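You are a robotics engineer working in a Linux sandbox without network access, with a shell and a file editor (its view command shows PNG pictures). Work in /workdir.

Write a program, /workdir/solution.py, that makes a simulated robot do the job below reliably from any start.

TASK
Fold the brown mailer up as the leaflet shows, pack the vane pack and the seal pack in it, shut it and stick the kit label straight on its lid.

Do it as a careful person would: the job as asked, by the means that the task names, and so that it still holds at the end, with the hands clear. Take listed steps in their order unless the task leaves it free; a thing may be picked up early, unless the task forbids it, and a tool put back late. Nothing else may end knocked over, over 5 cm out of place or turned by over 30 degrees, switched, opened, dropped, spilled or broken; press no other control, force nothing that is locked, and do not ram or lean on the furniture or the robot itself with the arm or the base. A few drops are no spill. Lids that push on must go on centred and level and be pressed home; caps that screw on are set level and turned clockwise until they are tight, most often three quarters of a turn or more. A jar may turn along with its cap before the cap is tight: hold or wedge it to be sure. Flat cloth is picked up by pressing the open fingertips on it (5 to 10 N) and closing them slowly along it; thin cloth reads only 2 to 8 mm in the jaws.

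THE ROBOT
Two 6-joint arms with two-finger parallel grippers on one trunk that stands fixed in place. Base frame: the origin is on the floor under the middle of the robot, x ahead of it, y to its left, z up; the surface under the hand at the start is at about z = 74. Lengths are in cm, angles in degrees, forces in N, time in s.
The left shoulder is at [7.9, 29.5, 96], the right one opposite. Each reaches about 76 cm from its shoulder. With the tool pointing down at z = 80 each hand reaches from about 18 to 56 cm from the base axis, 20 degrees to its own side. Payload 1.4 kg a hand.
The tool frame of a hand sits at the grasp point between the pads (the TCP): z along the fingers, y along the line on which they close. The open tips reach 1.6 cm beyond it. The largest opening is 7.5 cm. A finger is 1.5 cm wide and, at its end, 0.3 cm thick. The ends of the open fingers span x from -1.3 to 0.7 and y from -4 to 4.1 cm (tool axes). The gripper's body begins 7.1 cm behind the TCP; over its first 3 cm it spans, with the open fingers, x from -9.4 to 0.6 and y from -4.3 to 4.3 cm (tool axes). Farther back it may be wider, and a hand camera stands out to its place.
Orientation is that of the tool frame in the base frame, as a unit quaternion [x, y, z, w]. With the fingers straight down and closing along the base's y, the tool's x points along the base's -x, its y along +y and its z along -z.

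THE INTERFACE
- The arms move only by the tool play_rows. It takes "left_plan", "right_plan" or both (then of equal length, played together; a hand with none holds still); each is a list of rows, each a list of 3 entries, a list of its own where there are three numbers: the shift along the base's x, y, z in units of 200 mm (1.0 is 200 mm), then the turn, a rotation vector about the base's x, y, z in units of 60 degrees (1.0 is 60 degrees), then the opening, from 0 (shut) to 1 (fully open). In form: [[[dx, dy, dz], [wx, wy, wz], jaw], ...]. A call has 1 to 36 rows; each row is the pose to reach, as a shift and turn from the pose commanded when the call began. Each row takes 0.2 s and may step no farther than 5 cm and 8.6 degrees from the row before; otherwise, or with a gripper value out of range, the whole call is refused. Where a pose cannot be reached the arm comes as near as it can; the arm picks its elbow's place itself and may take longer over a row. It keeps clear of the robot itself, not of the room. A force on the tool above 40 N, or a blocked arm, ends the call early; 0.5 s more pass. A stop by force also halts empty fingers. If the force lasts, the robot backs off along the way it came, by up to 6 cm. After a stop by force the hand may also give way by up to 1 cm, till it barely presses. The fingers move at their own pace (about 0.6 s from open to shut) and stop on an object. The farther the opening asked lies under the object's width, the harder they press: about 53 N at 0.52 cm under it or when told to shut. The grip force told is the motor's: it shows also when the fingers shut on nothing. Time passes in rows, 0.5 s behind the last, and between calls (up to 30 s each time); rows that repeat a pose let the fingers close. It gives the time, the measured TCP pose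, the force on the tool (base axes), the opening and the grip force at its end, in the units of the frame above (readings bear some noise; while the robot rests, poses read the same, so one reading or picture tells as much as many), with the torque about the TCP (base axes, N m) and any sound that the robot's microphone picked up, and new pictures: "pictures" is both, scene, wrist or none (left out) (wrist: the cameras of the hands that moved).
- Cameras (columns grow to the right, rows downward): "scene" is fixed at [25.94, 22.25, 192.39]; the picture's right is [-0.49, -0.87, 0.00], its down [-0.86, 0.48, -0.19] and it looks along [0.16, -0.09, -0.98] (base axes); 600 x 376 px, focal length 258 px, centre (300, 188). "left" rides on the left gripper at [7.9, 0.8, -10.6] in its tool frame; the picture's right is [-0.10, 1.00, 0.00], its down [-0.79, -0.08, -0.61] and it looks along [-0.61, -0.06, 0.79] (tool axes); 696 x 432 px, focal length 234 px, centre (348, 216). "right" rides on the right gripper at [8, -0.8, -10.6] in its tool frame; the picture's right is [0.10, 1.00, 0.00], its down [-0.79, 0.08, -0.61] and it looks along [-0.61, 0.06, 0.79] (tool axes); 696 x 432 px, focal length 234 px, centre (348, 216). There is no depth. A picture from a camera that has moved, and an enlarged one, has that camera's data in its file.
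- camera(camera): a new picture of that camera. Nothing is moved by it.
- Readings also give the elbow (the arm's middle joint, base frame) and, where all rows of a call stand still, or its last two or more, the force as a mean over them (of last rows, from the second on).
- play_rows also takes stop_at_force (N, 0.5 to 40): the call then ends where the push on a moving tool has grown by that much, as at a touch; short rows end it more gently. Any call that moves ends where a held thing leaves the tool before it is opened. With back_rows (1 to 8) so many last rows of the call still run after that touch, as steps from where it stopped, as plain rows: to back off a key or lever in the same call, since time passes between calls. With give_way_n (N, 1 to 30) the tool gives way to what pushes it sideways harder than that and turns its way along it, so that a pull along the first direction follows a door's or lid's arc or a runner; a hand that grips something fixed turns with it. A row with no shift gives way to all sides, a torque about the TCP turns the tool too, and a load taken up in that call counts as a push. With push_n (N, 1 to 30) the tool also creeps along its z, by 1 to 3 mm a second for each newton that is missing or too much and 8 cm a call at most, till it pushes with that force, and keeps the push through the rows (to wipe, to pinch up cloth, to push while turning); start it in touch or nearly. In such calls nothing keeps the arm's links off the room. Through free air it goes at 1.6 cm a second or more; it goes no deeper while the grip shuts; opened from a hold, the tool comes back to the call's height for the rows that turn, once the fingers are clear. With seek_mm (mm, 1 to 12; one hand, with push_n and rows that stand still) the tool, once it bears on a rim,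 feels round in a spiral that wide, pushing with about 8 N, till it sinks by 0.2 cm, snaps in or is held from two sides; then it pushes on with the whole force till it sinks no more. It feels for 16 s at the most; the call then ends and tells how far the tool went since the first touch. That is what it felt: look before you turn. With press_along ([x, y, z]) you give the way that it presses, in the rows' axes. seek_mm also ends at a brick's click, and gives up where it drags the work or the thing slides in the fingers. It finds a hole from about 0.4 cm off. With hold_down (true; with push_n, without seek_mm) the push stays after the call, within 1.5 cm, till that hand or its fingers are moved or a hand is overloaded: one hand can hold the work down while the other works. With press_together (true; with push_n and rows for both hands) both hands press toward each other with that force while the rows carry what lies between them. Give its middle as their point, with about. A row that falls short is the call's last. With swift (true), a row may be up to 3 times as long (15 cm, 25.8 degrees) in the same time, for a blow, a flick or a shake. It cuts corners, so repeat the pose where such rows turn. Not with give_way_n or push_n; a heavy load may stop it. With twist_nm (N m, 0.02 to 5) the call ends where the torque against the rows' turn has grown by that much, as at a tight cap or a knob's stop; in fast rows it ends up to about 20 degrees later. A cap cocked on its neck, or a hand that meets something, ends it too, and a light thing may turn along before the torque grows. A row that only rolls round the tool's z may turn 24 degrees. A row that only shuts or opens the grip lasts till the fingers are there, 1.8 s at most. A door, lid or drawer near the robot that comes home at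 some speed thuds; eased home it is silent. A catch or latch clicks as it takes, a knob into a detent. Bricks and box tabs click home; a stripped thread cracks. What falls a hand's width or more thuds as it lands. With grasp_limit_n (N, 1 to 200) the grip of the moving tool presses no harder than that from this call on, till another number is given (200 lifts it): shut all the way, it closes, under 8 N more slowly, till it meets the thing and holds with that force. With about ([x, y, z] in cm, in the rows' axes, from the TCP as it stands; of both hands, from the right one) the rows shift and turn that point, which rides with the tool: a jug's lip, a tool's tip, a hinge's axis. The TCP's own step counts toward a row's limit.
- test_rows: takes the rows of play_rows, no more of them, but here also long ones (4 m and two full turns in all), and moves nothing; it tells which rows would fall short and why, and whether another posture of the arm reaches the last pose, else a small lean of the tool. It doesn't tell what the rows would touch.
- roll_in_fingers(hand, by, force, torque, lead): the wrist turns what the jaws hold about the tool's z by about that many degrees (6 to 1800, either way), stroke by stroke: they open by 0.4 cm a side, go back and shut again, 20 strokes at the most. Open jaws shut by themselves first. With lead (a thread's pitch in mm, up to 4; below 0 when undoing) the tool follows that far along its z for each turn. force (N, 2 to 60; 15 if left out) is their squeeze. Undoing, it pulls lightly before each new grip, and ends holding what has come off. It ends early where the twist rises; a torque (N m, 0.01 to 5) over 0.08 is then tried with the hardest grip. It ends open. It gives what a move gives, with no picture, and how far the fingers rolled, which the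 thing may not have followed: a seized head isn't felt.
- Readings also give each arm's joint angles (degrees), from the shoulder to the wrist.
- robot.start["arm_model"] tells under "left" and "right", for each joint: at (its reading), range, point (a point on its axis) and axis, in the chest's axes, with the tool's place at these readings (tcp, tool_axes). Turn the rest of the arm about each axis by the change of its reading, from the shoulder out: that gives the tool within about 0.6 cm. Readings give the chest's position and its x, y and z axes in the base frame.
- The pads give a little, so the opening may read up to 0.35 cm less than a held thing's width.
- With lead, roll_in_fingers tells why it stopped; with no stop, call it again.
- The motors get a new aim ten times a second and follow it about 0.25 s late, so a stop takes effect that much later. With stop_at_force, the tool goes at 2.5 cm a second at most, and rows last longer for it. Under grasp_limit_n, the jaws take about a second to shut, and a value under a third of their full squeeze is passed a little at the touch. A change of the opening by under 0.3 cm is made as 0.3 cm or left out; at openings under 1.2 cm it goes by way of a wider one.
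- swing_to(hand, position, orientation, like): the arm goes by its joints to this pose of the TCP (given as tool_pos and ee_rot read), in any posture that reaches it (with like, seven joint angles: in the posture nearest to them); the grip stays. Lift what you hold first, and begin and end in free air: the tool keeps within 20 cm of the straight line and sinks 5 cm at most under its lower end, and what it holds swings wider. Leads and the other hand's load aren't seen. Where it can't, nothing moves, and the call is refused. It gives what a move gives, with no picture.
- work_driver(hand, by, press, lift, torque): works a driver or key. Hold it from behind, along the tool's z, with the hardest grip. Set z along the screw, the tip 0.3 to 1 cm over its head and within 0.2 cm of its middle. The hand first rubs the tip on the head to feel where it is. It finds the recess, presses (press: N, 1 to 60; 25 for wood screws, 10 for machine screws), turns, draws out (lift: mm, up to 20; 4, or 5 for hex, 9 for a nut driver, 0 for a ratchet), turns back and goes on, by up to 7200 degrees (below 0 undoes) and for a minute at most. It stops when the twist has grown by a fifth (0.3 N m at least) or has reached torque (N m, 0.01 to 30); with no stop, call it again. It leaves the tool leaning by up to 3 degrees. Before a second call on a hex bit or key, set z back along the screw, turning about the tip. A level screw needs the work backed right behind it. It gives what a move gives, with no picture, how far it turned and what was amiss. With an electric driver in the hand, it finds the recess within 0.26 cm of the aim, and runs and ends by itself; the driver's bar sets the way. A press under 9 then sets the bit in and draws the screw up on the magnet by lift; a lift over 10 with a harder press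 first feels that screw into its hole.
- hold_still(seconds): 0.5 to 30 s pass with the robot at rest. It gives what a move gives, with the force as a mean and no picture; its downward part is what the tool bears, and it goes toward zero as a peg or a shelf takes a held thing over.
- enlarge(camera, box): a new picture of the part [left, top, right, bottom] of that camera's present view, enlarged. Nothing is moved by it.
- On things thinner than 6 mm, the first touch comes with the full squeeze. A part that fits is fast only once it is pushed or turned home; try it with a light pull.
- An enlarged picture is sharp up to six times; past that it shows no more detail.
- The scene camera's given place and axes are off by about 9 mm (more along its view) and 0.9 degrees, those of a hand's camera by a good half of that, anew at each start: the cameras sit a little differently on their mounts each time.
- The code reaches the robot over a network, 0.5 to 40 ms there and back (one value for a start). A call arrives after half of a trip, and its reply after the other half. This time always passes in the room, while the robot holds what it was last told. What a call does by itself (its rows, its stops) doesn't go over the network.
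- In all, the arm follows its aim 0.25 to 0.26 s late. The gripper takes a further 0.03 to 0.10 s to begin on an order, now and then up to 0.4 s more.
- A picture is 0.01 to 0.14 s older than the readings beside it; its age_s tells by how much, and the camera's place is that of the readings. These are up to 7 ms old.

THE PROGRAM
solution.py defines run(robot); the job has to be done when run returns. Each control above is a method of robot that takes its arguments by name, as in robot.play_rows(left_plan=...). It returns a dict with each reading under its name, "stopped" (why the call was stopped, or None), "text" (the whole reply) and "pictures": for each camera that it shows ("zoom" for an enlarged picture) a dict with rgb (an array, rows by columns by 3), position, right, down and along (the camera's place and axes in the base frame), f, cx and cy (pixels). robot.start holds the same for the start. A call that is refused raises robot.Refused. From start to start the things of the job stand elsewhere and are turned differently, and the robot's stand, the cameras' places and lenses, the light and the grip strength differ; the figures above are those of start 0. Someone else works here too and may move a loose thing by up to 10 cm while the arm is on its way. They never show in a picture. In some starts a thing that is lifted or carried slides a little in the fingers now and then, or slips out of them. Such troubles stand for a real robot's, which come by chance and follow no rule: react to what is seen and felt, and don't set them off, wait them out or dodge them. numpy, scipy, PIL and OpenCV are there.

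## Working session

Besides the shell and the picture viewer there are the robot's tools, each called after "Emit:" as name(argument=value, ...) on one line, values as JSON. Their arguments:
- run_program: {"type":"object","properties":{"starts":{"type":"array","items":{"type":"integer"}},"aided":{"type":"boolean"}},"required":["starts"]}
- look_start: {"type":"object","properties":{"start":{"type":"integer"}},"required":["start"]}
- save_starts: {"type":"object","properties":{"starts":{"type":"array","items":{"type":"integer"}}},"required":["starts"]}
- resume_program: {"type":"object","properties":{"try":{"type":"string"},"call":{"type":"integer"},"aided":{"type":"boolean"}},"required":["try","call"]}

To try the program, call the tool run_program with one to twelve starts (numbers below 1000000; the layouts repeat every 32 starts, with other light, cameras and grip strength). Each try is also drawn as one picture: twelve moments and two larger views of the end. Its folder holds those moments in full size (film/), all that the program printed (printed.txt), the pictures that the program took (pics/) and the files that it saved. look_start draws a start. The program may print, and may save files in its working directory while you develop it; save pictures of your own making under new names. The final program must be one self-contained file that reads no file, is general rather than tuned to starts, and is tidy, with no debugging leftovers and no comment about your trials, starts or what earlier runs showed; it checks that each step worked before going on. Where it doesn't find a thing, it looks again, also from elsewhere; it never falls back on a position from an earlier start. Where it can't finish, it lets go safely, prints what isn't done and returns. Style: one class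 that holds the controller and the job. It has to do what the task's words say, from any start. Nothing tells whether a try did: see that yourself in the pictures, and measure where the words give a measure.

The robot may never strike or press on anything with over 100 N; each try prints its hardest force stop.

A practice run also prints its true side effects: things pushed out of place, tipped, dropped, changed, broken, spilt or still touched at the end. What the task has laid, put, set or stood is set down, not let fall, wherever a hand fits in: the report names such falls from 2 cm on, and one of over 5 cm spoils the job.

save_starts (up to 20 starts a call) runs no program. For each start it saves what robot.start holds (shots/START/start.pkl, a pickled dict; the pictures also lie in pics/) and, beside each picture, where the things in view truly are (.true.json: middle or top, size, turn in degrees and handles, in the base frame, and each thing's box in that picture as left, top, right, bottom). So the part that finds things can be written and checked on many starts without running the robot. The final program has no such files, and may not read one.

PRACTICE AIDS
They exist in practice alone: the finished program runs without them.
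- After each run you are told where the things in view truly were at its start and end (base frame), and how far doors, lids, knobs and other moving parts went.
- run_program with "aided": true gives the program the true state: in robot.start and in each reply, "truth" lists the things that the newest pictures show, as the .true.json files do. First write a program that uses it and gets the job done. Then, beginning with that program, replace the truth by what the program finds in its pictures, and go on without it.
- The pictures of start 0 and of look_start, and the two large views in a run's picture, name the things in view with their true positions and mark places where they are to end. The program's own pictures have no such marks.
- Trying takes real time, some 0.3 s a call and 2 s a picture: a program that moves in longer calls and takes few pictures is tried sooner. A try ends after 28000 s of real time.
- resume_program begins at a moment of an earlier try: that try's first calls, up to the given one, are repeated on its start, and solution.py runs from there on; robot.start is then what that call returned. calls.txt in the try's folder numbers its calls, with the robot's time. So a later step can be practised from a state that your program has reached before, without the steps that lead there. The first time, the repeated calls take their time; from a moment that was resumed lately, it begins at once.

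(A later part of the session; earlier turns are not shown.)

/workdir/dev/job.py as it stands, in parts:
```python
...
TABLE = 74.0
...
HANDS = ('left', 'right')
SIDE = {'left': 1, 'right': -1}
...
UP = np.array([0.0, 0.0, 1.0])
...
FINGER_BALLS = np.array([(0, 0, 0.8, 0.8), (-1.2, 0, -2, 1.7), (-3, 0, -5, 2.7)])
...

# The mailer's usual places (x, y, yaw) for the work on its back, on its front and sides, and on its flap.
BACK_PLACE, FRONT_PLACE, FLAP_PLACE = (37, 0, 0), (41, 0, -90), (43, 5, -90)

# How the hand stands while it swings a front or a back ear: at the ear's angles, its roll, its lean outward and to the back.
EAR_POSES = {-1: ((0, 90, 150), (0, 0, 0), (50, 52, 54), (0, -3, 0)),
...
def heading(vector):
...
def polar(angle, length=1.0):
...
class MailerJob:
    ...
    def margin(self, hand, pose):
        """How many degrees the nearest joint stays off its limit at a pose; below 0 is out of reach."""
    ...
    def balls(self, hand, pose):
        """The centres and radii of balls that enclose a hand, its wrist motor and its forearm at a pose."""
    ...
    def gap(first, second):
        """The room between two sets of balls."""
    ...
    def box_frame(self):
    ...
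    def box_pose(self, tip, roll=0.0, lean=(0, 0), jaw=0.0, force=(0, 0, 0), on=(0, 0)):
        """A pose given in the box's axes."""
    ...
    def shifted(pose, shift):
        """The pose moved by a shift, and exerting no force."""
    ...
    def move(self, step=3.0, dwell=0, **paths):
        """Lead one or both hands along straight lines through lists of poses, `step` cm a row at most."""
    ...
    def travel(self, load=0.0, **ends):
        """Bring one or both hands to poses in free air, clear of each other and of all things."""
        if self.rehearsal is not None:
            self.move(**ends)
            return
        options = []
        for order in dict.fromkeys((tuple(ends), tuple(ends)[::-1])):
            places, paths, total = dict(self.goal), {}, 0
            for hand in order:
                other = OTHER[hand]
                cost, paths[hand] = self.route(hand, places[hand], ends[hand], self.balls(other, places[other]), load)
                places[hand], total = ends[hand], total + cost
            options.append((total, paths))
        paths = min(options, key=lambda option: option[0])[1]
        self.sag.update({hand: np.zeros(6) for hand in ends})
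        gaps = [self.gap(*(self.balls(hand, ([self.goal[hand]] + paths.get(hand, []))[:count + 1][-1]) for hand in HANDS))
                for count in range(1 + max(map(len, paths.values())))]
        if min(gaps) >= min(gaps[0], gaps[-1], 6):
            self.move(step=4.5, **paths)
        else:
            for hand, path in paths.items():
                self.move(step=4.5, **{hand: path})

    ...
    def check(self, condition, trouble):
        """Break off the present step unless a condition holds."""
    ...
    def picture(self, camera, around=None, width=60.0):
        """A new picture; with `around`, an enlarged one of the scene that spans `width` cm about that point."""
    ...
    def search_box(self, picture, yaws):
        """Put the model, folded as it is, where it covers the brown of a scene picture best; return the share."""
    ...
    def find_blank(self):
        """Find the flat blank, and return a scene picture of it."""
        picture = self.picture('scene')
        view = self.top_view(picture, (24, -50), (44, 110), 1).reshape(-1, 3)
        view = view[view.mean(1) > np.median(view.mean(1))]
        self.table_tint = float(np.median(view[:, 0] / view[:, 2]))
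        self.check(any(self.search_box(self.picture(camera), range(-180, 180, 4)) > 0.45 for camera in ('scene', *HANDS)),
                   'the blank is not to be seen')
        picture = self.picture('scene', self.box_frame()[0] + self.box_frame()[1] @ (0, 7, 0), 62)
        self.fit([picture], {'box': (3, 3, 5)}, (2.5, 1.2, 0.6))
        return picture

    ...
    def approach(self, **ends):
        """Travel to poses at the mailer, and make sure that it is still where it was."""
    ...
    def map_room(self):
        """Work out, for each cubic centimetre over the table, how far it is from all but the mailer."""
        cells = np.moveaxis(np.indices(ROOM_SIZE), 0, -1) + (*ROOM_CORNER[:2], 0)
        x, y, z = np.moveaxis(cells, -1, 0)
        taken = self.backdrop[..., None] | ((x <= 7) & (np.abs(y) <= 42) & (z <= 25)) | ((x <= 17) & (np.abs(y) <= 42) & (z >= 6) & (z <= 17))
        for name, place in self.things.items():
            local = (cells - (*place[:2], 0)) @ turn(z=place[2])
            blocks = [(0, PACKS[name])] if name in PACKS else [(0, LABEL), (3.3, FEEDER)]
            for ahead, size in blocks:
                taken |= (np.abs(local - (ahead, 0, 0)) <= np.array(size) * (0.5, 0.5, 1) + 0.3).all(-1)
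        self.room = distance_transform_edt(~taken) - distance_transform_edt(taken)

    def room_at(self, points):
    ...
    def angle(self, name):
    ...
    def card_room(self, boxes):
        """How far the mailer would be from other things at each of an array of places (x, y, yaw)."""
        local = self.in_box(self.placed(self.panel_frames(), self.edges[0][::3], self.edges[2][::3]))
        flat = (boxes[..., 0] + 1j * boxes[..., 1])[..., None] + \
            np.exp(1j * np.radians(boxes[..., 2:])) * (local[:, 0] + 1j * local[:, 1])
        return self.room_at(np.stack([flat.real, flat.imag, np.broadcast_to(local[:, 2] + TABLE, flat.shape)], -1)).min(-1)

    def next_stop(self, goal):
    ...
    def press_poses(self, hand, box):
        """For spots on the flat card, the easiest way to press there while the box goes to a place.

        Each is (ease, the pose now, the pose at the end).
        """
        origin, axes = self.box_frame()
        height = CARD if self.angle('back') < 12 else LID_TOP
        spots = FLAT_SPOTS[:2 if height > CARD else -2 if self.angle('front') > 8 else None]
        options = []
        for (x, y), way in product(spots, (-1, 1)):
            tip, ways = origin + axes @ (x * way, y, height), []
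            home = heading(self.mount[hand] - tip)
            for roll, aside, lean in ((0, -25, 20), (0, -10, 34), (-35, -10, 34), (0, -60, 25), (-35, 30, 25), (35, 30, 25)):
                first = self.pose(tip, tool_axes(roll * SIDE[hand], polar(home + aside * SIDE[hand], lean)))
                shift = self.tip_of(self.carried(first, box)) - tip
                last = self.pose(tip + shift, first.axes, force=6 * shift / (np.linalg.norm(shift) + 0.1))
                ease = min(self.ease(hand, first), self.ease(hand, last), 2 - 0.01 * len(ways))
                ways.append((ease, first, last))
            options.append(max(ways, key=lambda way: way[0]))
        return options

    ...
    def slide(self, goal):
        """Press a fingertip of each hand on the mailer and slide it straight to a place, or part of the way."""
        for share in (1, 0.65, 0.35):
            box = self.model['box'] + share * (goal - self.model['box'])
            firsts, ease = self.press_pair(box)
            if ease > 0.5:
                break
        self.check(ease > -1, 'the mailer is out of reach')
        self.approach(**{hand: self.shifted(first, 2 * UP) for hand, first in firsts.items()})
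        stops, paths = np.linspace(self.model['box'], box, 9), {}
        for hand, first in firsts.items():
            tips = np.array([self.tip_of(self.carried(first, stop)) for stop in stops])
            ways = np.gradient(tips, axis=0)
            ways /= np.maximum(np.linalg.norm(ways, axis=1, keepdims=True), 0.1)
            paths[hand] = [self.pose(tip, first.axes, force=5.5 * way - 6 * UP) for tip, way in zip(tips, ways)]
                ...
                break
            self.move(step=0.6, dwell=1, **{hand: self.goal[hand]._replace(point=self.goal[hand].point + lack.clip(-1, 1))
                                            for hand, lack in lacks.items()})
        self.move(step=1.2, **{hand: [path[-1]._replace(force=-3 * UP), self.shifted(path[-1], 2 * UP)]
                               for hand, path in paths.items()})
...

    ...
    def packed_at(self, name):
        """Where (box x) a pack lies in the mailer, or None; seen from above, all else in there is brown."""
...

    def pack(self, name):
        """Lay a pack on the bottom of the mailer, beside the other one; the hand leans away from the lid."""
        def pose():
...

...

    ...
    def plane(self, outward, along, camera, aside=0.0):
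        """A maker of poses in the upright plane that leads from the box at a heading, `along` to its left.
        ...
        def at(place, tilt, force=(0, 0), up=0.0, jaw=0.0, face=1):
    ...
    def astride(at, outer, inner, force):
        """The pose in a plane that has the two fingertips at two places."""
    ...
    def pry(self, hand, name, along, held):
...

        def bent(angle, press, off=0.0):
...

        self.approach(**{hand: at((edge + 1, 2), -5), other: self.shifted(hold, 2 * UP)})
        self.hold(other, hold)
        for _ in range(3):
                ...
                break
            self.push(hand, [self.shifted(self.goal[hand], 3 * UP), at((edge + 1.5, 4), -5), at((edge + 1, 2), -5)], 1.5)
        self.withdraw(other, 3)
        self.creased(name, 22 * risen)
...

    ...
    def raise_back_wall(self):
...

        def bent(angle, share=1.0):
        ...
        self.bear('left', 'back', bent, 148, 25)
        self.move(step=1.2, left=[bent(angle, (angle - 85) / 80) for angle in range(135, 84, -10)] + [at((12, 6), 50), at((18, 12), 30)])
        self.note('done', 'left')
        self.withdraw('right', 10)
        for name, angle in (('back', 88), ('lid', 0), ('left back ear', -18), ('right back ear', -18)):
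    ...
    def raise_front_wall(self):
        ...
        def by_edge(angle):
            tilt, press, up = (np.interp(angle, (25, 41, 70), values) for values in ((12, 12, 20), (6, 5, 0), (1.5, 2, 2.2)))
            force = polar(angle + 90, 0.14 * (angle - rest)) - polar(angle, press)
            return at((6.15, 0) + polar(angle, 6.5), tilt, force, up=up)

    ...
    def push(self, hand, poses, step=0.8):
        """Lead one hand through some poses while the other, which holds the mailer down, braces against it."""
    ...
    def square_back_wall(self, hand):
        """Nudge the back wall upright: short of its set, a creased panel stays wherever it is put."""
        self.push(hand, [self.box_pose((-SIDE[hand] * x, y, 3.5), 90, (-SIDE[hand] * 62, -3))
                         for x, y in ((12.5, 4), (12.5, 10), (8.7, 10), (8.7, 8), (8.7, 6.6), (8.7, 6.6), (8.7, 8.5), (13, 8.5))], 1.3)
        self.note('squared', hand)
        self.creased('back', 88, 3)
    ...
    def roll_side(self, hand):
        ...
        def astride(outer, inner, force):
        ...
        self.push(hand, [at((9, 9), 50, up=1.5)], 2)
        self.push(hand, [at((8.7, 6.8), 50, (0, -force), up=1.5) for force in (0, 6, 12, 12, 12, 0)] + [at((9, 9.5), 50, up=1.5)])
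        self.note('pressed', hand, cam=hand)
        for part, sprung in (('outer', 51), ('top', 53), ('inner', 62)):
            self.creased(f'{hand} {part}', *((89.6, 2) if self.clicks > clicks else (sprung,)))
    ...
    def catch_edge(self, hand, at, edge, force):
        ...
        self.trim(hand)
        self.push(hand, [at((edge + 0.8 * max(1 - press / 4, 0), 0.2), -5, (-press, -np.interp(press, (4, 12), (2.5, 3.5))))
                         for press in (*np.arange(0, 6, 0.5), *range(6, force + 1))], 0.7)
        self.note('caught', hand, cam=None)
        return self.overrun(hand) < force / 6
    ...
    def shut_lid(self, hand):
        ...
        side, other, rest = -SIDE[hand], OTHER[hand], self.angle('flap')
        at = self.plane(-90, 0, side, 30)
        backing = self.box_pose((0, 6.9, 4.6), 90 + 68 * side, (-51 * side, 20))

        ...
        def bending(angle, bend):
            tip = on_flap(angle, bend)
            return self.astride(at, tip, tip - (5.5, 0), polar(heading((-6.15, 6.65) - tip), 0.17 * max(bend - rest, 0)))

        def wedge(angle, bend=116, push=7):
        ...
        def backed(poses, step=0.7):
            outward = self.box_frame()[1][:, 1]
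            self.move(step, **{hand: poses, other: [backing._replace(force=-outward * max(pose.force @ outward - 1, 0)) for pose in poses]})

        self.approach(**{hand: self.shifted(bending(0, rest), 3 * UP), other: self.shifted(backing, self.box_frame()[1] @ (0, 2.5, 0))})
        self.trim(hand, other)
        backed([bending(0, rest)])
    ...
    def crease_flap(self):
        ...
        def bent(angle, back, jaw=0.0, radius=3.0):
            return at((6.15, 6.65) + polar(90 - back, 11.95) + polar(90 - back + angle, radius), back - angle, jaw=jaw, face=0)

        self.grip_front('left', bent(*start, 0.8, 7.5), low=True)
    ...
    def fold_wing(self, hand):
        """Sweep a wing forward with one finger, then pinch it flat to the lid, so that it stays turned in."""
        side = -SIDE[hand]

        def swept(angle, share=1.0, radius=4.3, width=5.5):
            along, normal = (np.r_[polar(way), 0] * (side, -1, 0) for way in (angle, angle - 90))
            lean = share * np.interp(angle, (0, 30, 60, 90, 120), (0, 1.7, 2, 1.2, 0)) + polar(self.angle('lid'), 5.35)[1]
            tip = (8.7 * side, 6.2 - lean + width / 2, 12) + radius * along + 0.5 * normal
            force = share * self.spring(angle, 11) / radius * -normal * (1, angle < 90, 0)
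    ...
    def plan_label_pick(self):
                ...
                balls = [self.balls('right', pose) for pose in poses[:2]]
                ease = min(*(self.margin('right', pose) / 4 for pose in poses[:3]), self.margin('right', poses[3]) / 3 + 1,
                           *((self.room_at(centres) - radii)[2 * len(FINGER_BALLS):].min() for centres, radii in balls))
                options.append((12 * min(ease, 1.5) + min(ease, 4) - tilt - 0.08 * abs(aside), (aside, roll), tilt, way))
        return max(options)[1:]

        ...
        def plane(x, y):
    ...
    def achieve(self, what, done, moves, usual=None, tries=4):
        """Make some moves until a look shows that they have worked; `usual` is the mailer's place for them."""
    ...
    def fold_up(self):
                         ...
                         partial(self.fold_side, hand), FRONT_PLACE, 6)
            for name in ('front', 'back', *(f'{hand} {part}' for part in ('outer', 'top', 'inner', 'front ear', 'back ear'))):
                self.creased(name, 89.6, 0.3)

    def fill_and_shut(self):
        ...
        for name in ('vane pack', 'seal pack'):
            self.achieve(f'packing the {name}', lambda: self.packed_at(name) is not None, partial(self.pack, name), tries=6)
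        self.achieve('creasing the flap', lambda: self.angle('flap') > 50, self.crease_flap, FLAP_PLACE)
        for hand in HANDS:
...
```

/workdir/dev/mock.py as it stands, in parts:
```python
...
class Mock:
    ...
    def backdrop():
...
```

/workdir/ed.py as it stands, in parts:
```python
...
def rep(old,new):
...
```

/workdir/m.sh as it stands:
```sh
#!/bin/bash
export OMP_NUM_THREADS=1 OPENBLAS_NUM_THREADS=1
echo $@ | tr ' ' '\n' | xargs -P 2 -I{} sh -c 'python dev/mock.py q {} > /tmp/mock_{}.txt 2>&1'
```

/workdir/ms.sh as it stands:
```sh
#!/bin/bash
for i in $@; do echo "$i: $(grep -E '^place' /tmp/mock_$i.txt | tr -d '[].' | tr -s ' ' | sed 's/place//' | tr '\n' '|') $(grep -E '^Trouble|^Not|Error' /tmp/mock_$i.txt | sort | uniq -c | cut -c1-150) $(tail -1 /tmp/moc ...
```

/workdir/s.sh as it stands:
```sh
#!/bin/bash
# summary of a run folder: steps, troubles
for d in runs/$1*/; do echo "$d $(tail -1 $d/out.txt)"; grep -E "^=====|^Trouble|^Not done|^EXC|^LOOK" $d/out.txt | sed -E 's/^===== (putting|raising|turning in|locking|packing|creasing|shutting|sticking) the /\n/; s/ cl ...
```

```bash
cd /workdir; cp -r src /tmp/src_116; cat > /tmp/e.py <<'E'
from ed import *
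rep("# How the hand stands while it swings a front or a back ear: at the ear's angles, its roll, its lean outward and to the back.",
"# For the front (-1) and back (1) ears: some angles, and at each the hand's roll, its lean outward and to the back.")
rep("""        gaps = [self.gap(*(self.balls(hand, ([self.goal[hand]] + paths.get(hand, []))[:count + 1][-1]) for hand in HANDS))
""","""        ways = {hand: [self.goal[hand]] + paths.get(hand, []) for hand in HANDS}
        gaps = [self.gap(*(self.balls(hand, ways[hand][:count + 1][-1]) for hand in HANDS))
""")
rep("""        self.check(any(self.search_box(self.picture(camera), range(-180, 180, 4)) > 0.45 for camera in ('scene', *HANDS)),
                   'the blank is not to be seen')
""","""        shares = (self.search_box(self.picture(camera), range(-180, 180, 4)) for camera in ('scene', *HANDS))
        self.check(any(share > 0.45 for share in shares), 'the blank is not to be seen')
""")
rep("""        taken = self.backdrop[..., None] | ((x <= 7) & (np.abs(y) <= 42) & (z <= 25)) | ((x <= 17) & (np.abs(y) <= 42) & (z >= 6) & (z <= 17))
""","""        trunk = (np.abs(y) <= 42) & (((x <= 7) & (z <= 25)) | ((x <= 17) & (z >= 6) & (z <= 17)))
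        taken = self.backdrop[..., None] | trunk
""")
rep("""        return self.room_at(np.stack([flat.real, flat.imag, np.broadcast_to(local[:, 2] + TABLE, flat.shape)], -1)).min(-1)
""","""        heights = np.broadcast_to(local[:, 2] + TABLE, flat.shape)
        return self.room_at(np.stack([flat.real, flat.imag, heights], -1)).min(-1)
""")
rep("""            for roll, aside, lean in ((0, -25, 20), (0, -10, 34), (-35, -10, 34), (0, -60, 25), (-35, 30, 25), (35, 30, 25)):
""","""            for roll, aside, lean in PRESS_STANCES:
""")
rep("""
# The mailer's usual places""","""
# How a hand may stand on such a spot: its roll, how far its lean points aside of its shoulder, and that lean.
PRESS_STANCES = [(0, -25, 20), (0, -10, 34), (-35, -10, 34), (0, -60, 25), (-35, 30, 25), (35, 30, 25)]

# The mailer's usual places""")
rep("""            self.move(step=0.6, dwell=1, **{hand: self.goal[hand]._replace(point=self.goal[hand].point + lack.clip(-1, 1))
                                            for hand, lack in lacks.items()})
""","""            self.move(step=0.6, dwell=1, **{hand: pose._replace(point=pose.point + lacks[hand].clip(-1, 1))
                                            for hand, pose in self.goal.items()})
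""")
rep("""            self.push(hand, [self.shifted(self.goal[hand], 3 * UP), at((edge + 1.5, 4), -5), at((edge + 1, 2), -5)], 1.5)
""","""            self.push(hand, [self.shifted(self.goal[hand], 3 * UP), at((edge + 1.5, 4), -5), ready], 1.5)
""")
rep("""        self.approach(**{hand: at((edge + 1, 2), -5), other: self.shifted(hold, 2 * UP)})
""","""        ready = at((edge + 1, 2), -5)
        self.approach(**{hand: ready, other: self.shifted(hold, 2 * UP)})
""")
rep("""        self.move(step=1.2, left=[bent(angle, (angle - 85) / 80) for angle in range(135, 84, -10)] + [at((12, 6), 50), at((18, 12), 30)])
""","""        self.move(step=1.2, left=[bent(angle, (angle - 85) / 80) for angle in range(135, 84, -10)]
                  + [at((12, 6), 50), at((18, 12), 30)])
""")
rep("""            tilt, press, up = (np.interp(angle, (25, 41, 70), values) for values in ((12, 12, 20), (6, 5, 0), (1.5, 2, 2.2)))
""","""            tilt, press, up = (np.interp(angle, (25, 41, 70), values)
                               for values in ((12, 12, 20), (6, 5, 0), (1.5, 2, 2.2)))
""")
rep("""        self.push(hand, [self.box_pose((-SIDE[hand] * x, y, 3.5), 90, (-SIDE[hand] * 62, -3))
                         for x, y in ((12.5, 4), (12.5, 10), (8.7, 10), (8.7, 8), (8.7, 6.6), (8.7, 6.6), (8.7, 8.5), (13, 8.5))], 1.3)
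""","""        side = -SIDE[hand]
        way = (12.5, 4), (12.5, 10), (8.7, 10), (8.7, 8), (8.7, 6.6), (8.7, 6.6), (8.7, 8.5), (13, 8.5)
        self.push(hand, [self.box_pose((side * x, y, 3.5), 90, (side * 62, -3)) for x, y in way], 1.3)
""")
rep("""        self.push(hand, [at((8.7, 6.8), 50, (0, -force), up=1.5) for force in (0, 6, 12, 12, 12, 0)] + [at((9, 9.5), 50, up=1.5)])
""","""        self.push(hand, [at((8.7, 6.8), 50, (0, -force), up=1.5) for force in (0, 6, 12, 12, 12, 0)]
                  + [at((9, 9.5), 50, up=1.5)])
""")
rep("""        self.push(hand, [at((edge + 0.8 * max(1 - press / 4, 0), 0.2), -5, (-press, -np.interp(press, (4, 12), (2.5, 3.5))))
""","""        self.push(hand, [at((edge + 0.8 * max(1 - press / 4, 0), 0.2), -5,
                            (-press, -np.interp(press, (4, 12), (2.5, 3.5))))
""")
rep("""            return self.astride(at, tip, tip - (5.5, 0), polar(heading((-6.15, 6.65) - tip), 0.17 * max(bend - rest, 0)))
""","""            force = polar(heading((-6.15, 6.65) - tip), 0.17 * max(bend - rest, 0))
            return self.astride(at, tip, tip - (5.5, 0), force)
""")
rep("""            outward = self.box_frame()[1][:, 1]
            self.move(step, **{hand: poses, other: [backing._replace(force=-outward * max(pose.force @ outward - 1, 0)) for pose in poses]})

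        self.approach(**{hand: self.shifted(bending(0, rest), 3 * UP), other: self.shifted(backing, self.box_frame()[1] @ (0, 2.5, 0))})
""","""            braced = [backing._replace(force=-outward * max(pose.force @ outward - 1, 0)) for pose in poses]
            self.move(step, **{hand: poses, other: braced})

        self.approach(**{hand: self.shifted(bending(0, rest), 3 * UP), other: self.shifted(backing, 2.5 * outward)})
""")
rep("""        at = self.plane(-90, 0, side, 30)
""","""        at, outward = self.plane(-90, 0, side, 30), self.box_frame()[1][:, 1]
""")
rep("self.shifted(backing, self.box_frame()[1] @ (0, 2.5, 0))})","self.shifted(backing, 2.5 * outward)})")
rep("""            return at((6.15, 6.65) + polar(90 - back, 11.95) + polar(90 - back + angle, radius), back - angle, jaw=jaw, face=0)
""","""            place = (6.15, 6.65) + polar(90 - back, 11.95) + polar(90 - back + angle, radius)
            return at(place, back - angle, jaw=jaw, face=0)
""")
rep("""            lean = share * np.interp(angle, (0, 30, 60, 90, 120), (0, 1.7, 2, 1.2, 0)) + polar(self.angle('lid'), 5.35)[1]
""","""            give = share * np.interp(angle, (0, 30, 60, 90, 120), (0, 1.7, 2, 1.2, 0))
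            lean = give + polar(self.angle('lid'), 5.35)[1]
""")
rep("""                ease = min(*(self.margin('right', pose) / 4 for pose in poses[:3]), self.margin('right', poses[3]) / 3 + 1,
                           *((self.room_at(centres) - radii)[2 * len(FINGER_BALLS):].min() for centres, radii in balls))
                options.append((12 * min(ease, 1.5) + min(ease, 4) - tilt - 0.08 * abs(aside), (aside, roll), tilt, way))
""","""                margins = [self.margin('right', pose) for pose in poses]
                room = min((self.room_at(centres) - radii)[2 * len(FINGER_BALLS):].min() for centres, radii in balls)
                ease = min(min(margins[:3]) / 4, margins[3] / 3 + 1, room)
                merit = 12 * min(ease, 1.5) + min(ease, 4) - tilt - 0.08 * abs(aside)
                options.append((merit, (aside, roll), tilt, way))
""")
rep("""            for name in ('front', 'back', *(f'{hand} {part}' for part in ('outer', 'top', 'inner', 'front ear', 'back ear'))):
""","""            side = [f'{hand} {part}' for part in ('outer', 'top', 'inner', 'front ear', 'back ear')]
            for name in ('front', 'back', *side):
""")
rep("""            self.achieve(f'packing the {name}', lambda: self.packed_at(name) is not None, partial(self.pack, name), tries=6)
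""","""            self.achieve(f'packing the {name}', partial(self.is_packed, name), partial(self.pack, name), tries=6)
""")
rep('''    def pack(self, name):''','''    def is_packed(self, name):
        return self.packed_at(name) is not None

    def pack(self, name):''')
E
PYTHONPATH=. python /tmp/e.py; python mk.py; python lint.py; python mk.py x22; cp -r src /tmp/src_117; (./m.sh 1 8 > /dev/null 2>&1 &)
```

```text
undefined attrs set()
undefined names set()
unused set() set()
long lines []
```

Emit:
run_program(starts=[5,14,15,42], aided=true)

```text
start 5: the program ran to its end; ended at 1513 s after 837 calls; force stops 0; side effects: none; picture: runs/117_start5/film.png
truly, at the start (base frame, cm): brown mailer middle [38.9, -1.4, 74.1], turned -93.0 degrees; vane pack middle [37.3, 35.7, 74.9], turned -81.0 degrees; brown mailer inside top [39.3, -1.4, 74.3], turned -93.0 degrees; seal pack middle [53.7, 22.4, 74.8], turned 74.0 degrees; kit label middle [55.7, -31.2, 81.5], turned -119.0 degrees; brown mailer right front ear middle [29.1, -13.2, 74.1], turned to -0.0 degrees (shut 90.0, open 0.0); brown mailer right outer wall middle [38.3, -14.4, 74.1], turned to 0.0 degrees (shut 90.0, open 0.0); brown mailer right wall top middle [38.2, -18.0, 74.1], turned to 0.0 degrees (shut 90.0, open 0.0); brown mailer front wall middle [29.6, -0.9, 74.1], turned to 0.0 degrees (shut 90.0, open 0.0); brown mailer right inner wall middle [38.0, -21.5, 74.1], turned to 0.0 degrees (shut 90.0, open 0.0); brown mailer right back ear middle [47.6, -14.0, 74.1], turned to 0.0 degrees (shut 90.0, open 0.0); brown mailer back wall middle [48.3, -1.8, 74.1], turned to -0.0 degrees (shut 90.0, open 0.0); brown mailer left front ear middle [30.2, 11.3,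 74.1], turned to -0.0 degrees (shut 90.0, open 0.0); brown mailer left outer wall middle [39.5, 11.7, 74.1], turned to 0.0 degrees (shut 90.0, open 0.0); brown mailer right lid wing middle [57.1, -13.3, 74.1], turned to 0.0 degrees (shut 90.0, open 0.0); brown mailer lid middle [57.5, -2.2, 74.1], turned to -0.0 degrees (shut 90.0, open 0.0)
truly, at the end (base frame, cm): brown mailer middle [42.8, 9.6, 74.1], turned -14.0 degrees; kit label middle [44.7, 9.0, 80.6], turned -14.0 degrees; brown mailer left wall top middle [33.6, 11.9, 80.7], turned to 82.5 degrees (shut 90.0, open 0.0); brown mailer left outer wall middle [33.3, 12.0, 77.4], turned to 89.6 degrees (shut 90.0, open 0.0); brown mailer left inner wall middle [34.0, 11.8, 77.5], turned to 96.9 degrees (shut 90.0, open 0.0); brown mailer left lid wing middle [34.8, 11.7, 78.0], turned to 98.9 degrees (shut 90.0, open 0.0); label feeder middle [58.6, -32.8, 77.7], turned -119.0 degrees; brown mailer back wall middle [44.3, 15.5, 77.4], turned to 91.1 degrees (shut 90.0, open 0.0); brown mailer lid middle [42.9, 9.6, 80.4], turned to 91.1 degrees (shut 90.0, open 0.0)
truly, parts that move: brown mailer right front ear turns from 90 (shut) to 0 (open) degrees: -0 at the start, -48.3 to 172 on the way, 89.6 at the end; brown mailer right outer wall turns from 90 (shut) to 0 (open) degrees: 0 at the start, 0 to 90.4 on the way, 89.6 at the end; brown mailer right wall top turns from 90 (shut) to 0 (open) degrees: 0 at the start, -0.1 to 87.2 on the way, 86.1 at the end; brown mailer front wall turns from 90 (shut) to 0 (open) degrees: 0 at the start, 0 to 151.9 on the way, 89.3 at the end; brown mailer right inner wall turns from 90 (shut) to 0 (open) degrees: 0 at the start, 0 to 109.6 on the way, 93.2 at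 the end; brown mailer right back ear turns from 90 (shut) to 0 (open) degrees: 0 at the start, -27.9 to 154.1 on the way, 89.5 at the end; brown mailer back wall turns from 90 (shut) to 0 (open) degrees: -0 at the start, -0 to 146.9 on the way, 91.1 at the end; brown mailer left front ear turns from 90 (shut) to 0 (open) degrees: -0 at the start, -48.3 to 172 on the way, 89.6 at the end

start 14: the program ran to its end; ended at 1419 s after 781 calls; force stops 0; side effects: none; picture: runs/117_start14/film.png
truly, at the start (base frame, cm): brown mailer middle [34.0, -7.3, 74.1], turned -105.0 degrees; vane pack middle [35.7, 29.0, 74.9], turned -91.0 degrees; brown mailer inside top [34.3, -7.4, 74.3], turned -105.0 degrees; seal pack middle [48.8, 18.3, 74.8], turned -97.0 degrees; kit label middle [50.8, -35.1, 81.5], turned -103.0 degrees; brown mailer left front ear middle [28.1, 6.9, 74.1], turned to -0.0 degrees (shut 90.0, open 0.0); brown mailer right outer wall middle [30.7, -20.0, 74.1], turned to 0.0 degrees (shut 90.0, open 0.0); brown mailer left wall top middle [38.1, 8.9, 74.1], turned to 0.0 degrees (shut 90.0, open 0.0); brown mailer left outer wall middle [37.2, 5.4, 74.1], turned to 0.0 degrees (shut 90.0, open 0.0); brown mailer left inner wall middle [39.0, 12.3, 74.1], turned to 0.0 degrees (shut 90.0, open 0.0); brown mailer right front ear middle [21.9, -16.8, 74.1], turned to -0.0 degrees (shut 90.0, open 0.0); brown mailer right wall top middle [29.8, -23.4, 74.1], turned to 0.0 degrees (shut 90.0, open 0.0); brown mailer front wall middle [24.9, -4.9, 74.1], turned to 0.0 degrees (shut 90.0, open 0.0); brown mailer right back ear middle [39.9, -21.5, 74.1], turned to 0.0 degrees (shut 90.0, open 0.0); brown mailer right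 inner wall middle [28.9, -26.8, 74.1], turned to 0.0 degrees (shut 90.0, open 0.0); brown mailer back wall middle [43.1, -9.6, 74.1], turned to -0.0 degrees (shut 90.0, open 0.0)
truly, at the end (base frame, cm): brown mailer middle [44.4, 10.0, 74.1], turned 1.0 degrees; kit label middle [46.9, 9.8, 80.6], turned 2.0 degrees; label feeder middle [54.1, -35.8, 77.7], turned -103.0 degrees; brown mailer back wall middle [44.3, 16.0, 77.4], turned to 91.1 degrees (shut 90.0, open 0.0); brown mailer left wall top middle [34.9, 9.8, 80.7], turned to 90.4 degrees (shut 90.0, open 0.0); brown mailer left lid wing middle [36.1, 9.8, 78.0], turned to 99.0 degrees (shut 90.0, open 0.0); brown mailer left outer wall middle [34.6, 9.7, 77.4], turned to 89.6 degrees (shut 90.0, open 0.0); brown mailer left inner wall middle [35.3, 9.8, 77.4], turned to 89.0 degrees (shut 90.0, open 0.0); brown mailer lid middle [44.4, 10.0, 80.4], turned to 91.1 degrees (shut 90.0, open 0.0); brown mailer right wall top middle [54.0, 10.2, 80.7], turned to 88.4 degrees (shut 90.0, open 0.0)
truly, parts that move: brown mailer left front ear turns from 90 (shut) to 0 (open) degrees: -0 at the start, -24.9 to 172 on the way, 89.5 at the end; brown mailer right outer wall turns from 90 (shut) to 0 (open) degrees: 0 at the start, 0 to 90.4 on the way, 89.6 at the end; brown mailer left wall top turns from 90 (shut) to 0 (open) degrees: 0 at the start, 0 to 94.1 on the way, 90.4 at the end; brown mailer left outer wall turns from 90 (shut) to 0 (open) degrees: 0 at the start, 0 to 90.5 on the way, 89.6 at the end; brown mailer left inner wall turns from 90 (shut) to 0 (open) degrees: 0 at the start, 0 to 107 on the way, 89 at the end; brown mailer right front ear turns from 90 (shut) to 0 (open) degrees: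 -0 at the start, -24.9 to 172 on the way, 89.5 at the end; brown mailer right wall top turns from 90 (shut) to 0 (open) degrees: 0 at the start, -0.1 to 95.5 on the way, 88.4 at the end; brown mailer front wall turns from 90 (shut) to 0 (open) degrees: 0 at the start, 0 to 145.5 on the way, 89.2 at the end

start 15: the program ran to its end; ended at 2584 s after 1514 calls; force stops 0; side effects: none; picture: runs/117_start15/film.png
truly, at the start (base frame, cm): brown mailer middle [37.9, 6.2, 74.1], turned -164.0 degrees; vane pack middle [36.6, 42.5, 74.9], turned 104.0 degrees; brown mailer inside top [38.0, 5.9, 74.3], turned -164.0 degrees; seal pack middle [58.6, 24.3, 74.8], turned 58.0 degrees; kit label middle [44.2, -32.0, 81.5], turned -90.0 degrees; brown mailer right back ear middle [28.7, -6.1, 74.1], turned to 0.0 degrees (shut 90.0, open 0.0); brown mailer right outer wall middle [25.3, 2.6, 74.1], turned to 0.0 degrees (shut 90.0, open 0.0); brown mailer right wall top middle [21.9, 1.6, 74.1], turned to 0.0 degrees (shut 90.0, open 0.0); brown mailer right inner wall middle [18.5, 0.6, 74.1], turned to 0.0 degrees (shut 90.0, open 0.0); brown mailer right lid wing middle [32.4, -14.8, 74.1], turned to 0.0 degrees (shut 90.0, open 0.0); brown mailer back wall middle [40.5, -2.8, 74.1], turned to -0.0 degrees (shut 90.0, open 0.0); brown mailer lid middle [43.1, -11.7, 74.1], turned to -0.0 degrees (shut 90.0, open 0.0); brown mailer right front ear middle [23.6, 11.8, 74.1], turned to -0.0 degrees (shut 90.0, open 0.0); brown mailer front wall middle [35.3, 15.2, 74.1], turned to 0.0 degrees (shut 90.0, open 0.0); brown mailer tuck flap middle [45.5, -20.2, 74.1], turned to -0.0 degrees (shut 90.0, open 0.0); brown mailer left back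 ear middle [52.2, 0.7, 74.1], turned to 0.0 degrees (shut 90.0, open 0.0)
truly, at the end (base frame, cm): brown mailer middle [43.8, 31.8, 74.1], turned -91.0 degrees; kit label middle [44.3, -32.3, 81.5], turned -90.0 degrees; brown mailer left wall top middle [44.0, 41.3, 80.7], turned to 78.0 degrees (shut 90.0, open 0.0); brown mailer front wall middle [37.6, 31.9, 77.4], turned to 89.4 degrees (shut 90.0, open 0.0); brown mailer left lid wing middle [44.0, 40.1, 78.0], turned to 99.3 degrees (shut 90.0, open 0.0); brown mailer tuck flap middle [37.9, 31.9, 77.3], turned to 88.4 degrees (shut 90.0, open 0.0); brown mailer left inner wall middle [44.0, 41.0, 77.6], turned to 101.3 degrees (shut 90.0, open 0.0); brown mailer left outer wall middle [44.0, 41.7, 77.4], turned to 89.7 degrees (shut 90.0, open 0.0); brown mailer lid middle [43.9, 31.8, 80.4], turned to 91.2 degrees (shut 90.0, open 0.0); label feeder middle [47.6, -32.3, 77.7], turned -90.0 degrees; brown mailer right wall top middle [43.7, 22.3, 80.7], turned to 88.7 degrees (shut 90.0, open 0.0); brown mailer back wall middle [49.9, 31.7, 77.4], turned to 91.0 degrees (shut 90.0, open 0.0); brown mailer right lid wing middle [43.7, 23.5, 78.0], turned to 99.0 degrees (shut 90.0, open 0.0); brown mailer right inner wall middle [43.7, 22.7, 77.5], turned to 90.7 degrees (shut 90.0, open 0.0); brown mailer right outer wall middle [43.7, 22.0, 77.4], turned to 89.6 degrees (shut 90.0, open 0.0)
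truly, parts that move: brown mailer right back ear turns from 90 (shut) to 0 (open) degrees: 0 at the start, -26.4 to 159.4 on the way, 89.5 at the end; brown mailer right outer wall turns from 90 (shut) to 0 (open) degrees: 0 at the start, 0 to 90.4 on the way, 89.6 at the end; brown mailer right wall top turns from 90 (shut) to 0 (open) degrees: 0 at the start, -0.2 to 98 on the way, 88.7 at the end; brown mailer right inner wall turns from 90 (shut) to 0 (open) degrees: 0 at the start, 0 to 109.3 on the way, 90.7 at the end; brown mailer right lid wing turns from 90 (shut) to 0 (open) degrees: 0 at the start, -2 to 172 on the way, 99 at the end; brown mailer back wall turns from 90 (shut) to 0 (open) degrees: -0 at the start, -0 to 145.9 on the way, 91 at the end; brown mailer lid turns from 90 (shut) to 0 (open) degrees: -0 at the start, -39.1 to 91.3 on the way, 91.2 at the end; brown mailer right front ear turns from 90 (shut) to 0 (open) degrees: -0 at the start, -38 to 171 on the way, 89.5 at the end

start 42: the program ran to its end; ended at 1044 s after 623 calls; force stops 0; side effects: none; picture: runs/117_start42/film.png
truly, at the start (base frame, cm): brown mailer middle [46.4, -2.4, 74.1], turned 102.0 degrees; vane pack middle [33.3, 27.0, 74.9], turned 134.0 degrees; brown mailer inside top [46.0, -2.5, 74.3], turned 102.0 degrees; seal pack middle [59.0, 37.4, 74.8], turned -146.0 degrees; kit label middle [51.3, -32.4, 81.5], turned -91.0 degrees; brown mailer right back ear middle [34.7, 7.5, 74.1], turned to 0.0 degrees (shut 90.0, open 0.0); brown mailer right lid wing middle [25.7, 4.4, 74.1], turned to 0.0 degrees (shut 90.0, open 0.0); brown mailer right inner wall middle [42.0, 17.3, 74.1], turned to 0.0 degrees (shut 90.0,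 open 0.0); brown mailer right wall top middle [42.8, 13.9, 74.1], turned to 0.0 degrees (shut 90.0, open 0.0); brown mailer right outer wall middle [43.6, 10.4, 74.1], turned to 0.0 degrees (shut 90.0, open 0.0); label feeder middle [54.6, -32.4, 77.7], turned -91.0 degrees; brown mailer back wall middle [37.2, -4.5, 74.1], turned to -0.0 degrees (shut 90.0, open 0.0); brown mailer lid middle [28.2, -6.5, 74.1], turned to -0.0 degrees (shut 90.0, open 0.0); brown mailer right front ear middle [52.8, 11.5, 74.1], turned to -0.0 degrees (shut 90.0, open 0.0); brown mailer tuck flap middle [19.5, -8.4, 74.1], turned to -0.0 degrees (shut 90.0, open 0.0); brown mailer left inner wall middle [50.8, -22.2, 74.1], turned to 0.0 degrees (shut 90.0, open 0.0)
truly, at the end (base frame, cm): brown mailer middle [45.9, -1.0, 74.1], turned -83.0 degrees; vane pack middle [40.0, 54.3, 74.9], turned -179.0 degrees; brown mailer inside top [46.3, -0.9, 74.3], turned -83.0 degrees; seal pack middle [28.2, 54.7, 74.8], turned -180.0 degrees; kit label middle [51.3, -32.4, 81.5], turned -91.0 degrees; label feeder middle [54.6, -32.4, 77.7], turned -91.0 degrees; brown mailer right front ear middle [39.8, -13.6, 77.3], turned to -31.3 degrees (shut 90.0, open 0.0); brown mailer right inner wall middle [48.4, -21.0, 74.3], turned to -0.1 degrees (shut 90.0, open 0.0); brown mailer left wall top middle [44.3, 12.8, 79.6], turned to 43.4 degrees (shut 90.0, open 0.0); brown mailer right wall top middle [47.9, -17.5, 74.2], turned to 0.1 degrees (shut 90.0, open 0.0); brown mailer left inner wall middle [44.7, 9.7, 80.8], turned to 68.6 degrees (shut 90.0, open 0.0); brown mailer right outer wall middle [47.5, -14.0, 74.2], turned to 0.6 degrees (shut 90.0, open 0.0); brown mailer left lid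 wing middle [52.2, 11.0, 86.6], turned to 0.1 degrees (shut 90.0, open 0.0); brown mailer left outer wall middle [44.5, 10.8, 76.7], turned to 51.7 degrees (shut 90.0, open 0.0); brown mailer right lid wing middle [54.9, -11.1, 86.6], turned to 0.1 degrees (shut 90.0, open 0.0); brown mailer left front ear middle [41.5, 8.1, 77.3], turned to 89.7 degrees (shut 90.0, open 0.0)
truly, parts that move: brown mailer right back ear turns from 90 (shut) to 0 (open) degrees: 0 at the start, -46.3 to 0.1 on the way, -21.5 at the end; brown mailer right lid wing turns from 90 (shut) to 0 (open) degrees: 0 at the start, 0 to 0.1 on the way, 0.1 at the end; brown mailer right inner wall turns from 90 (shut) to 0 (open) degrees: 0 at the start, -0.1 to 0 on the way, -0.1 at the end; brown mailer right wall top turns from 90 (shut) to 0 (open) degrees: 0 at the start, 0 to 0.3 on the way, 0.1 at the end; brown mailer right outer wall turns from 90 (shut) to 0 (open) degrees: 0 at the start, 0 to 0.8 on the way, 0.6 at the end; brown mailer back wall turns from 90 (shut) to 0 (open) degrees: -0 at the start, -0 to 151.4 on the way, 83.3 at the end; brown mailer lid turns from 90 (shut) to 0 (open) degrees: -0 at the start, -10.4 to 7.2 on the way, -0.4 at the end; brown mailer right front ear turns from 90 (shut) to 0 (open) degrees: -0 at the start, -58.9 to 0.1 on the way, -31.3 at the end
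```

```bash
cd /workdir; ./ms.sh 1 8; ./s.sh 117
```

```text
1:  37 8 6 21| 49 10 -78 23| 43 14 -84 21| 43 22 -90 24| 33 26 -78 09| 41 2 -90 31| 37 4 -96 21| 39 2 -84 22| 39 6 -90 24| 43 15 -75 23|  start 1 clock 1009 calls 430
8:  39 6 12 09| 45 14 -78 21| 41 22 -90 22| 33 26 -72 09| 41 4 -90 35| 35 4 -96 25| 37 4 -78 22| 39 8 -90 22| 43 11 -3 22|  start 8 clock 1010 calls 435
runs/117_start14/ real 2160 cpu 146
 vane pack aside @54 L1 | seal pack aside @87 L2 | back wall @120 L3 L4 L5 L6 L7 L8 L9 | front wall @421 L10 L11 | left ears @515 L12 L13 | left side @625 L14 | right ears @703 L15 L16 | right side @813 L17 L18 | vane pack @929 L19 | seal pack @964 L20 | flap @997 L21 | left wing @1044 L22 | right wing @1088 L23 L24 | lid @1166 L25 | label on @1224 L26 L27 L28 L29 

runs/117_start15/ real 3542 cpu 355
 vane pack aside @55 L1 | seal pack aside @87 L2 | back wall @124 L3 L4 L5 L6 L7 L8 L9 L10 L11 !the mailer does not follow the fingers. L12 L13 L14 | front wall @531 L15 L16 | left ears @622 L17 L18 L19 L20 L21 L22 L23 L24 L25 !the mailer does not follow the fingers. L26 L27 L28 L29 L30 L31 L32 L33 L34 | left side @1168 L35 L36 L37 L38 L39 L40 L41 | right ears @1657 L42 L43 | right side @1770 L44 L45 | vane pack @1881 L46 | seal pack @1913 L47 | flap @1944 L48 | left wing @1992 L49 | right wing @2037 L50 L51 | lid @2115 L52 L53 | label on @2217 L54 L55 L56 L57 L58 L59 Not done: sticking the label on, and all after it (it has not worked in several tries). 

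runs/117_start42/ real 1760 cpu 90
 seal pack aside @53 L1 | vane pack aside @81 L2 | back wall @109 L3 L4 L5 L6 L7 L8 | front wall @380 L9 L10 | left ears @474 L11 L12 | left side @585 L13 L14 L15 L16 L17 L18 Not done: locking the left side, and all after it (it has not worked in several tries). 

runs/117_start5/ real 2191 cpu 166
 vane pack aside @52 L1 | seal pack aside @85 L2 | back wall @120 L3 L4 L5 L6 L7 L8 L9 L10 L11 | front wall @451 L12 L13 | left ears @544 L14 L15 | left side @649 L16 | right ears @730 L17 L18 | right side @841 L19 L20 | vane pack @953 L21 | seal pack @989 L22 | flap @1022 L23 | left wing @1069 L24 L25 | right wing @1149 L26 L27 | lid @1225 L28 L29 | label on @1320 L30 L31 L32 L33 
```

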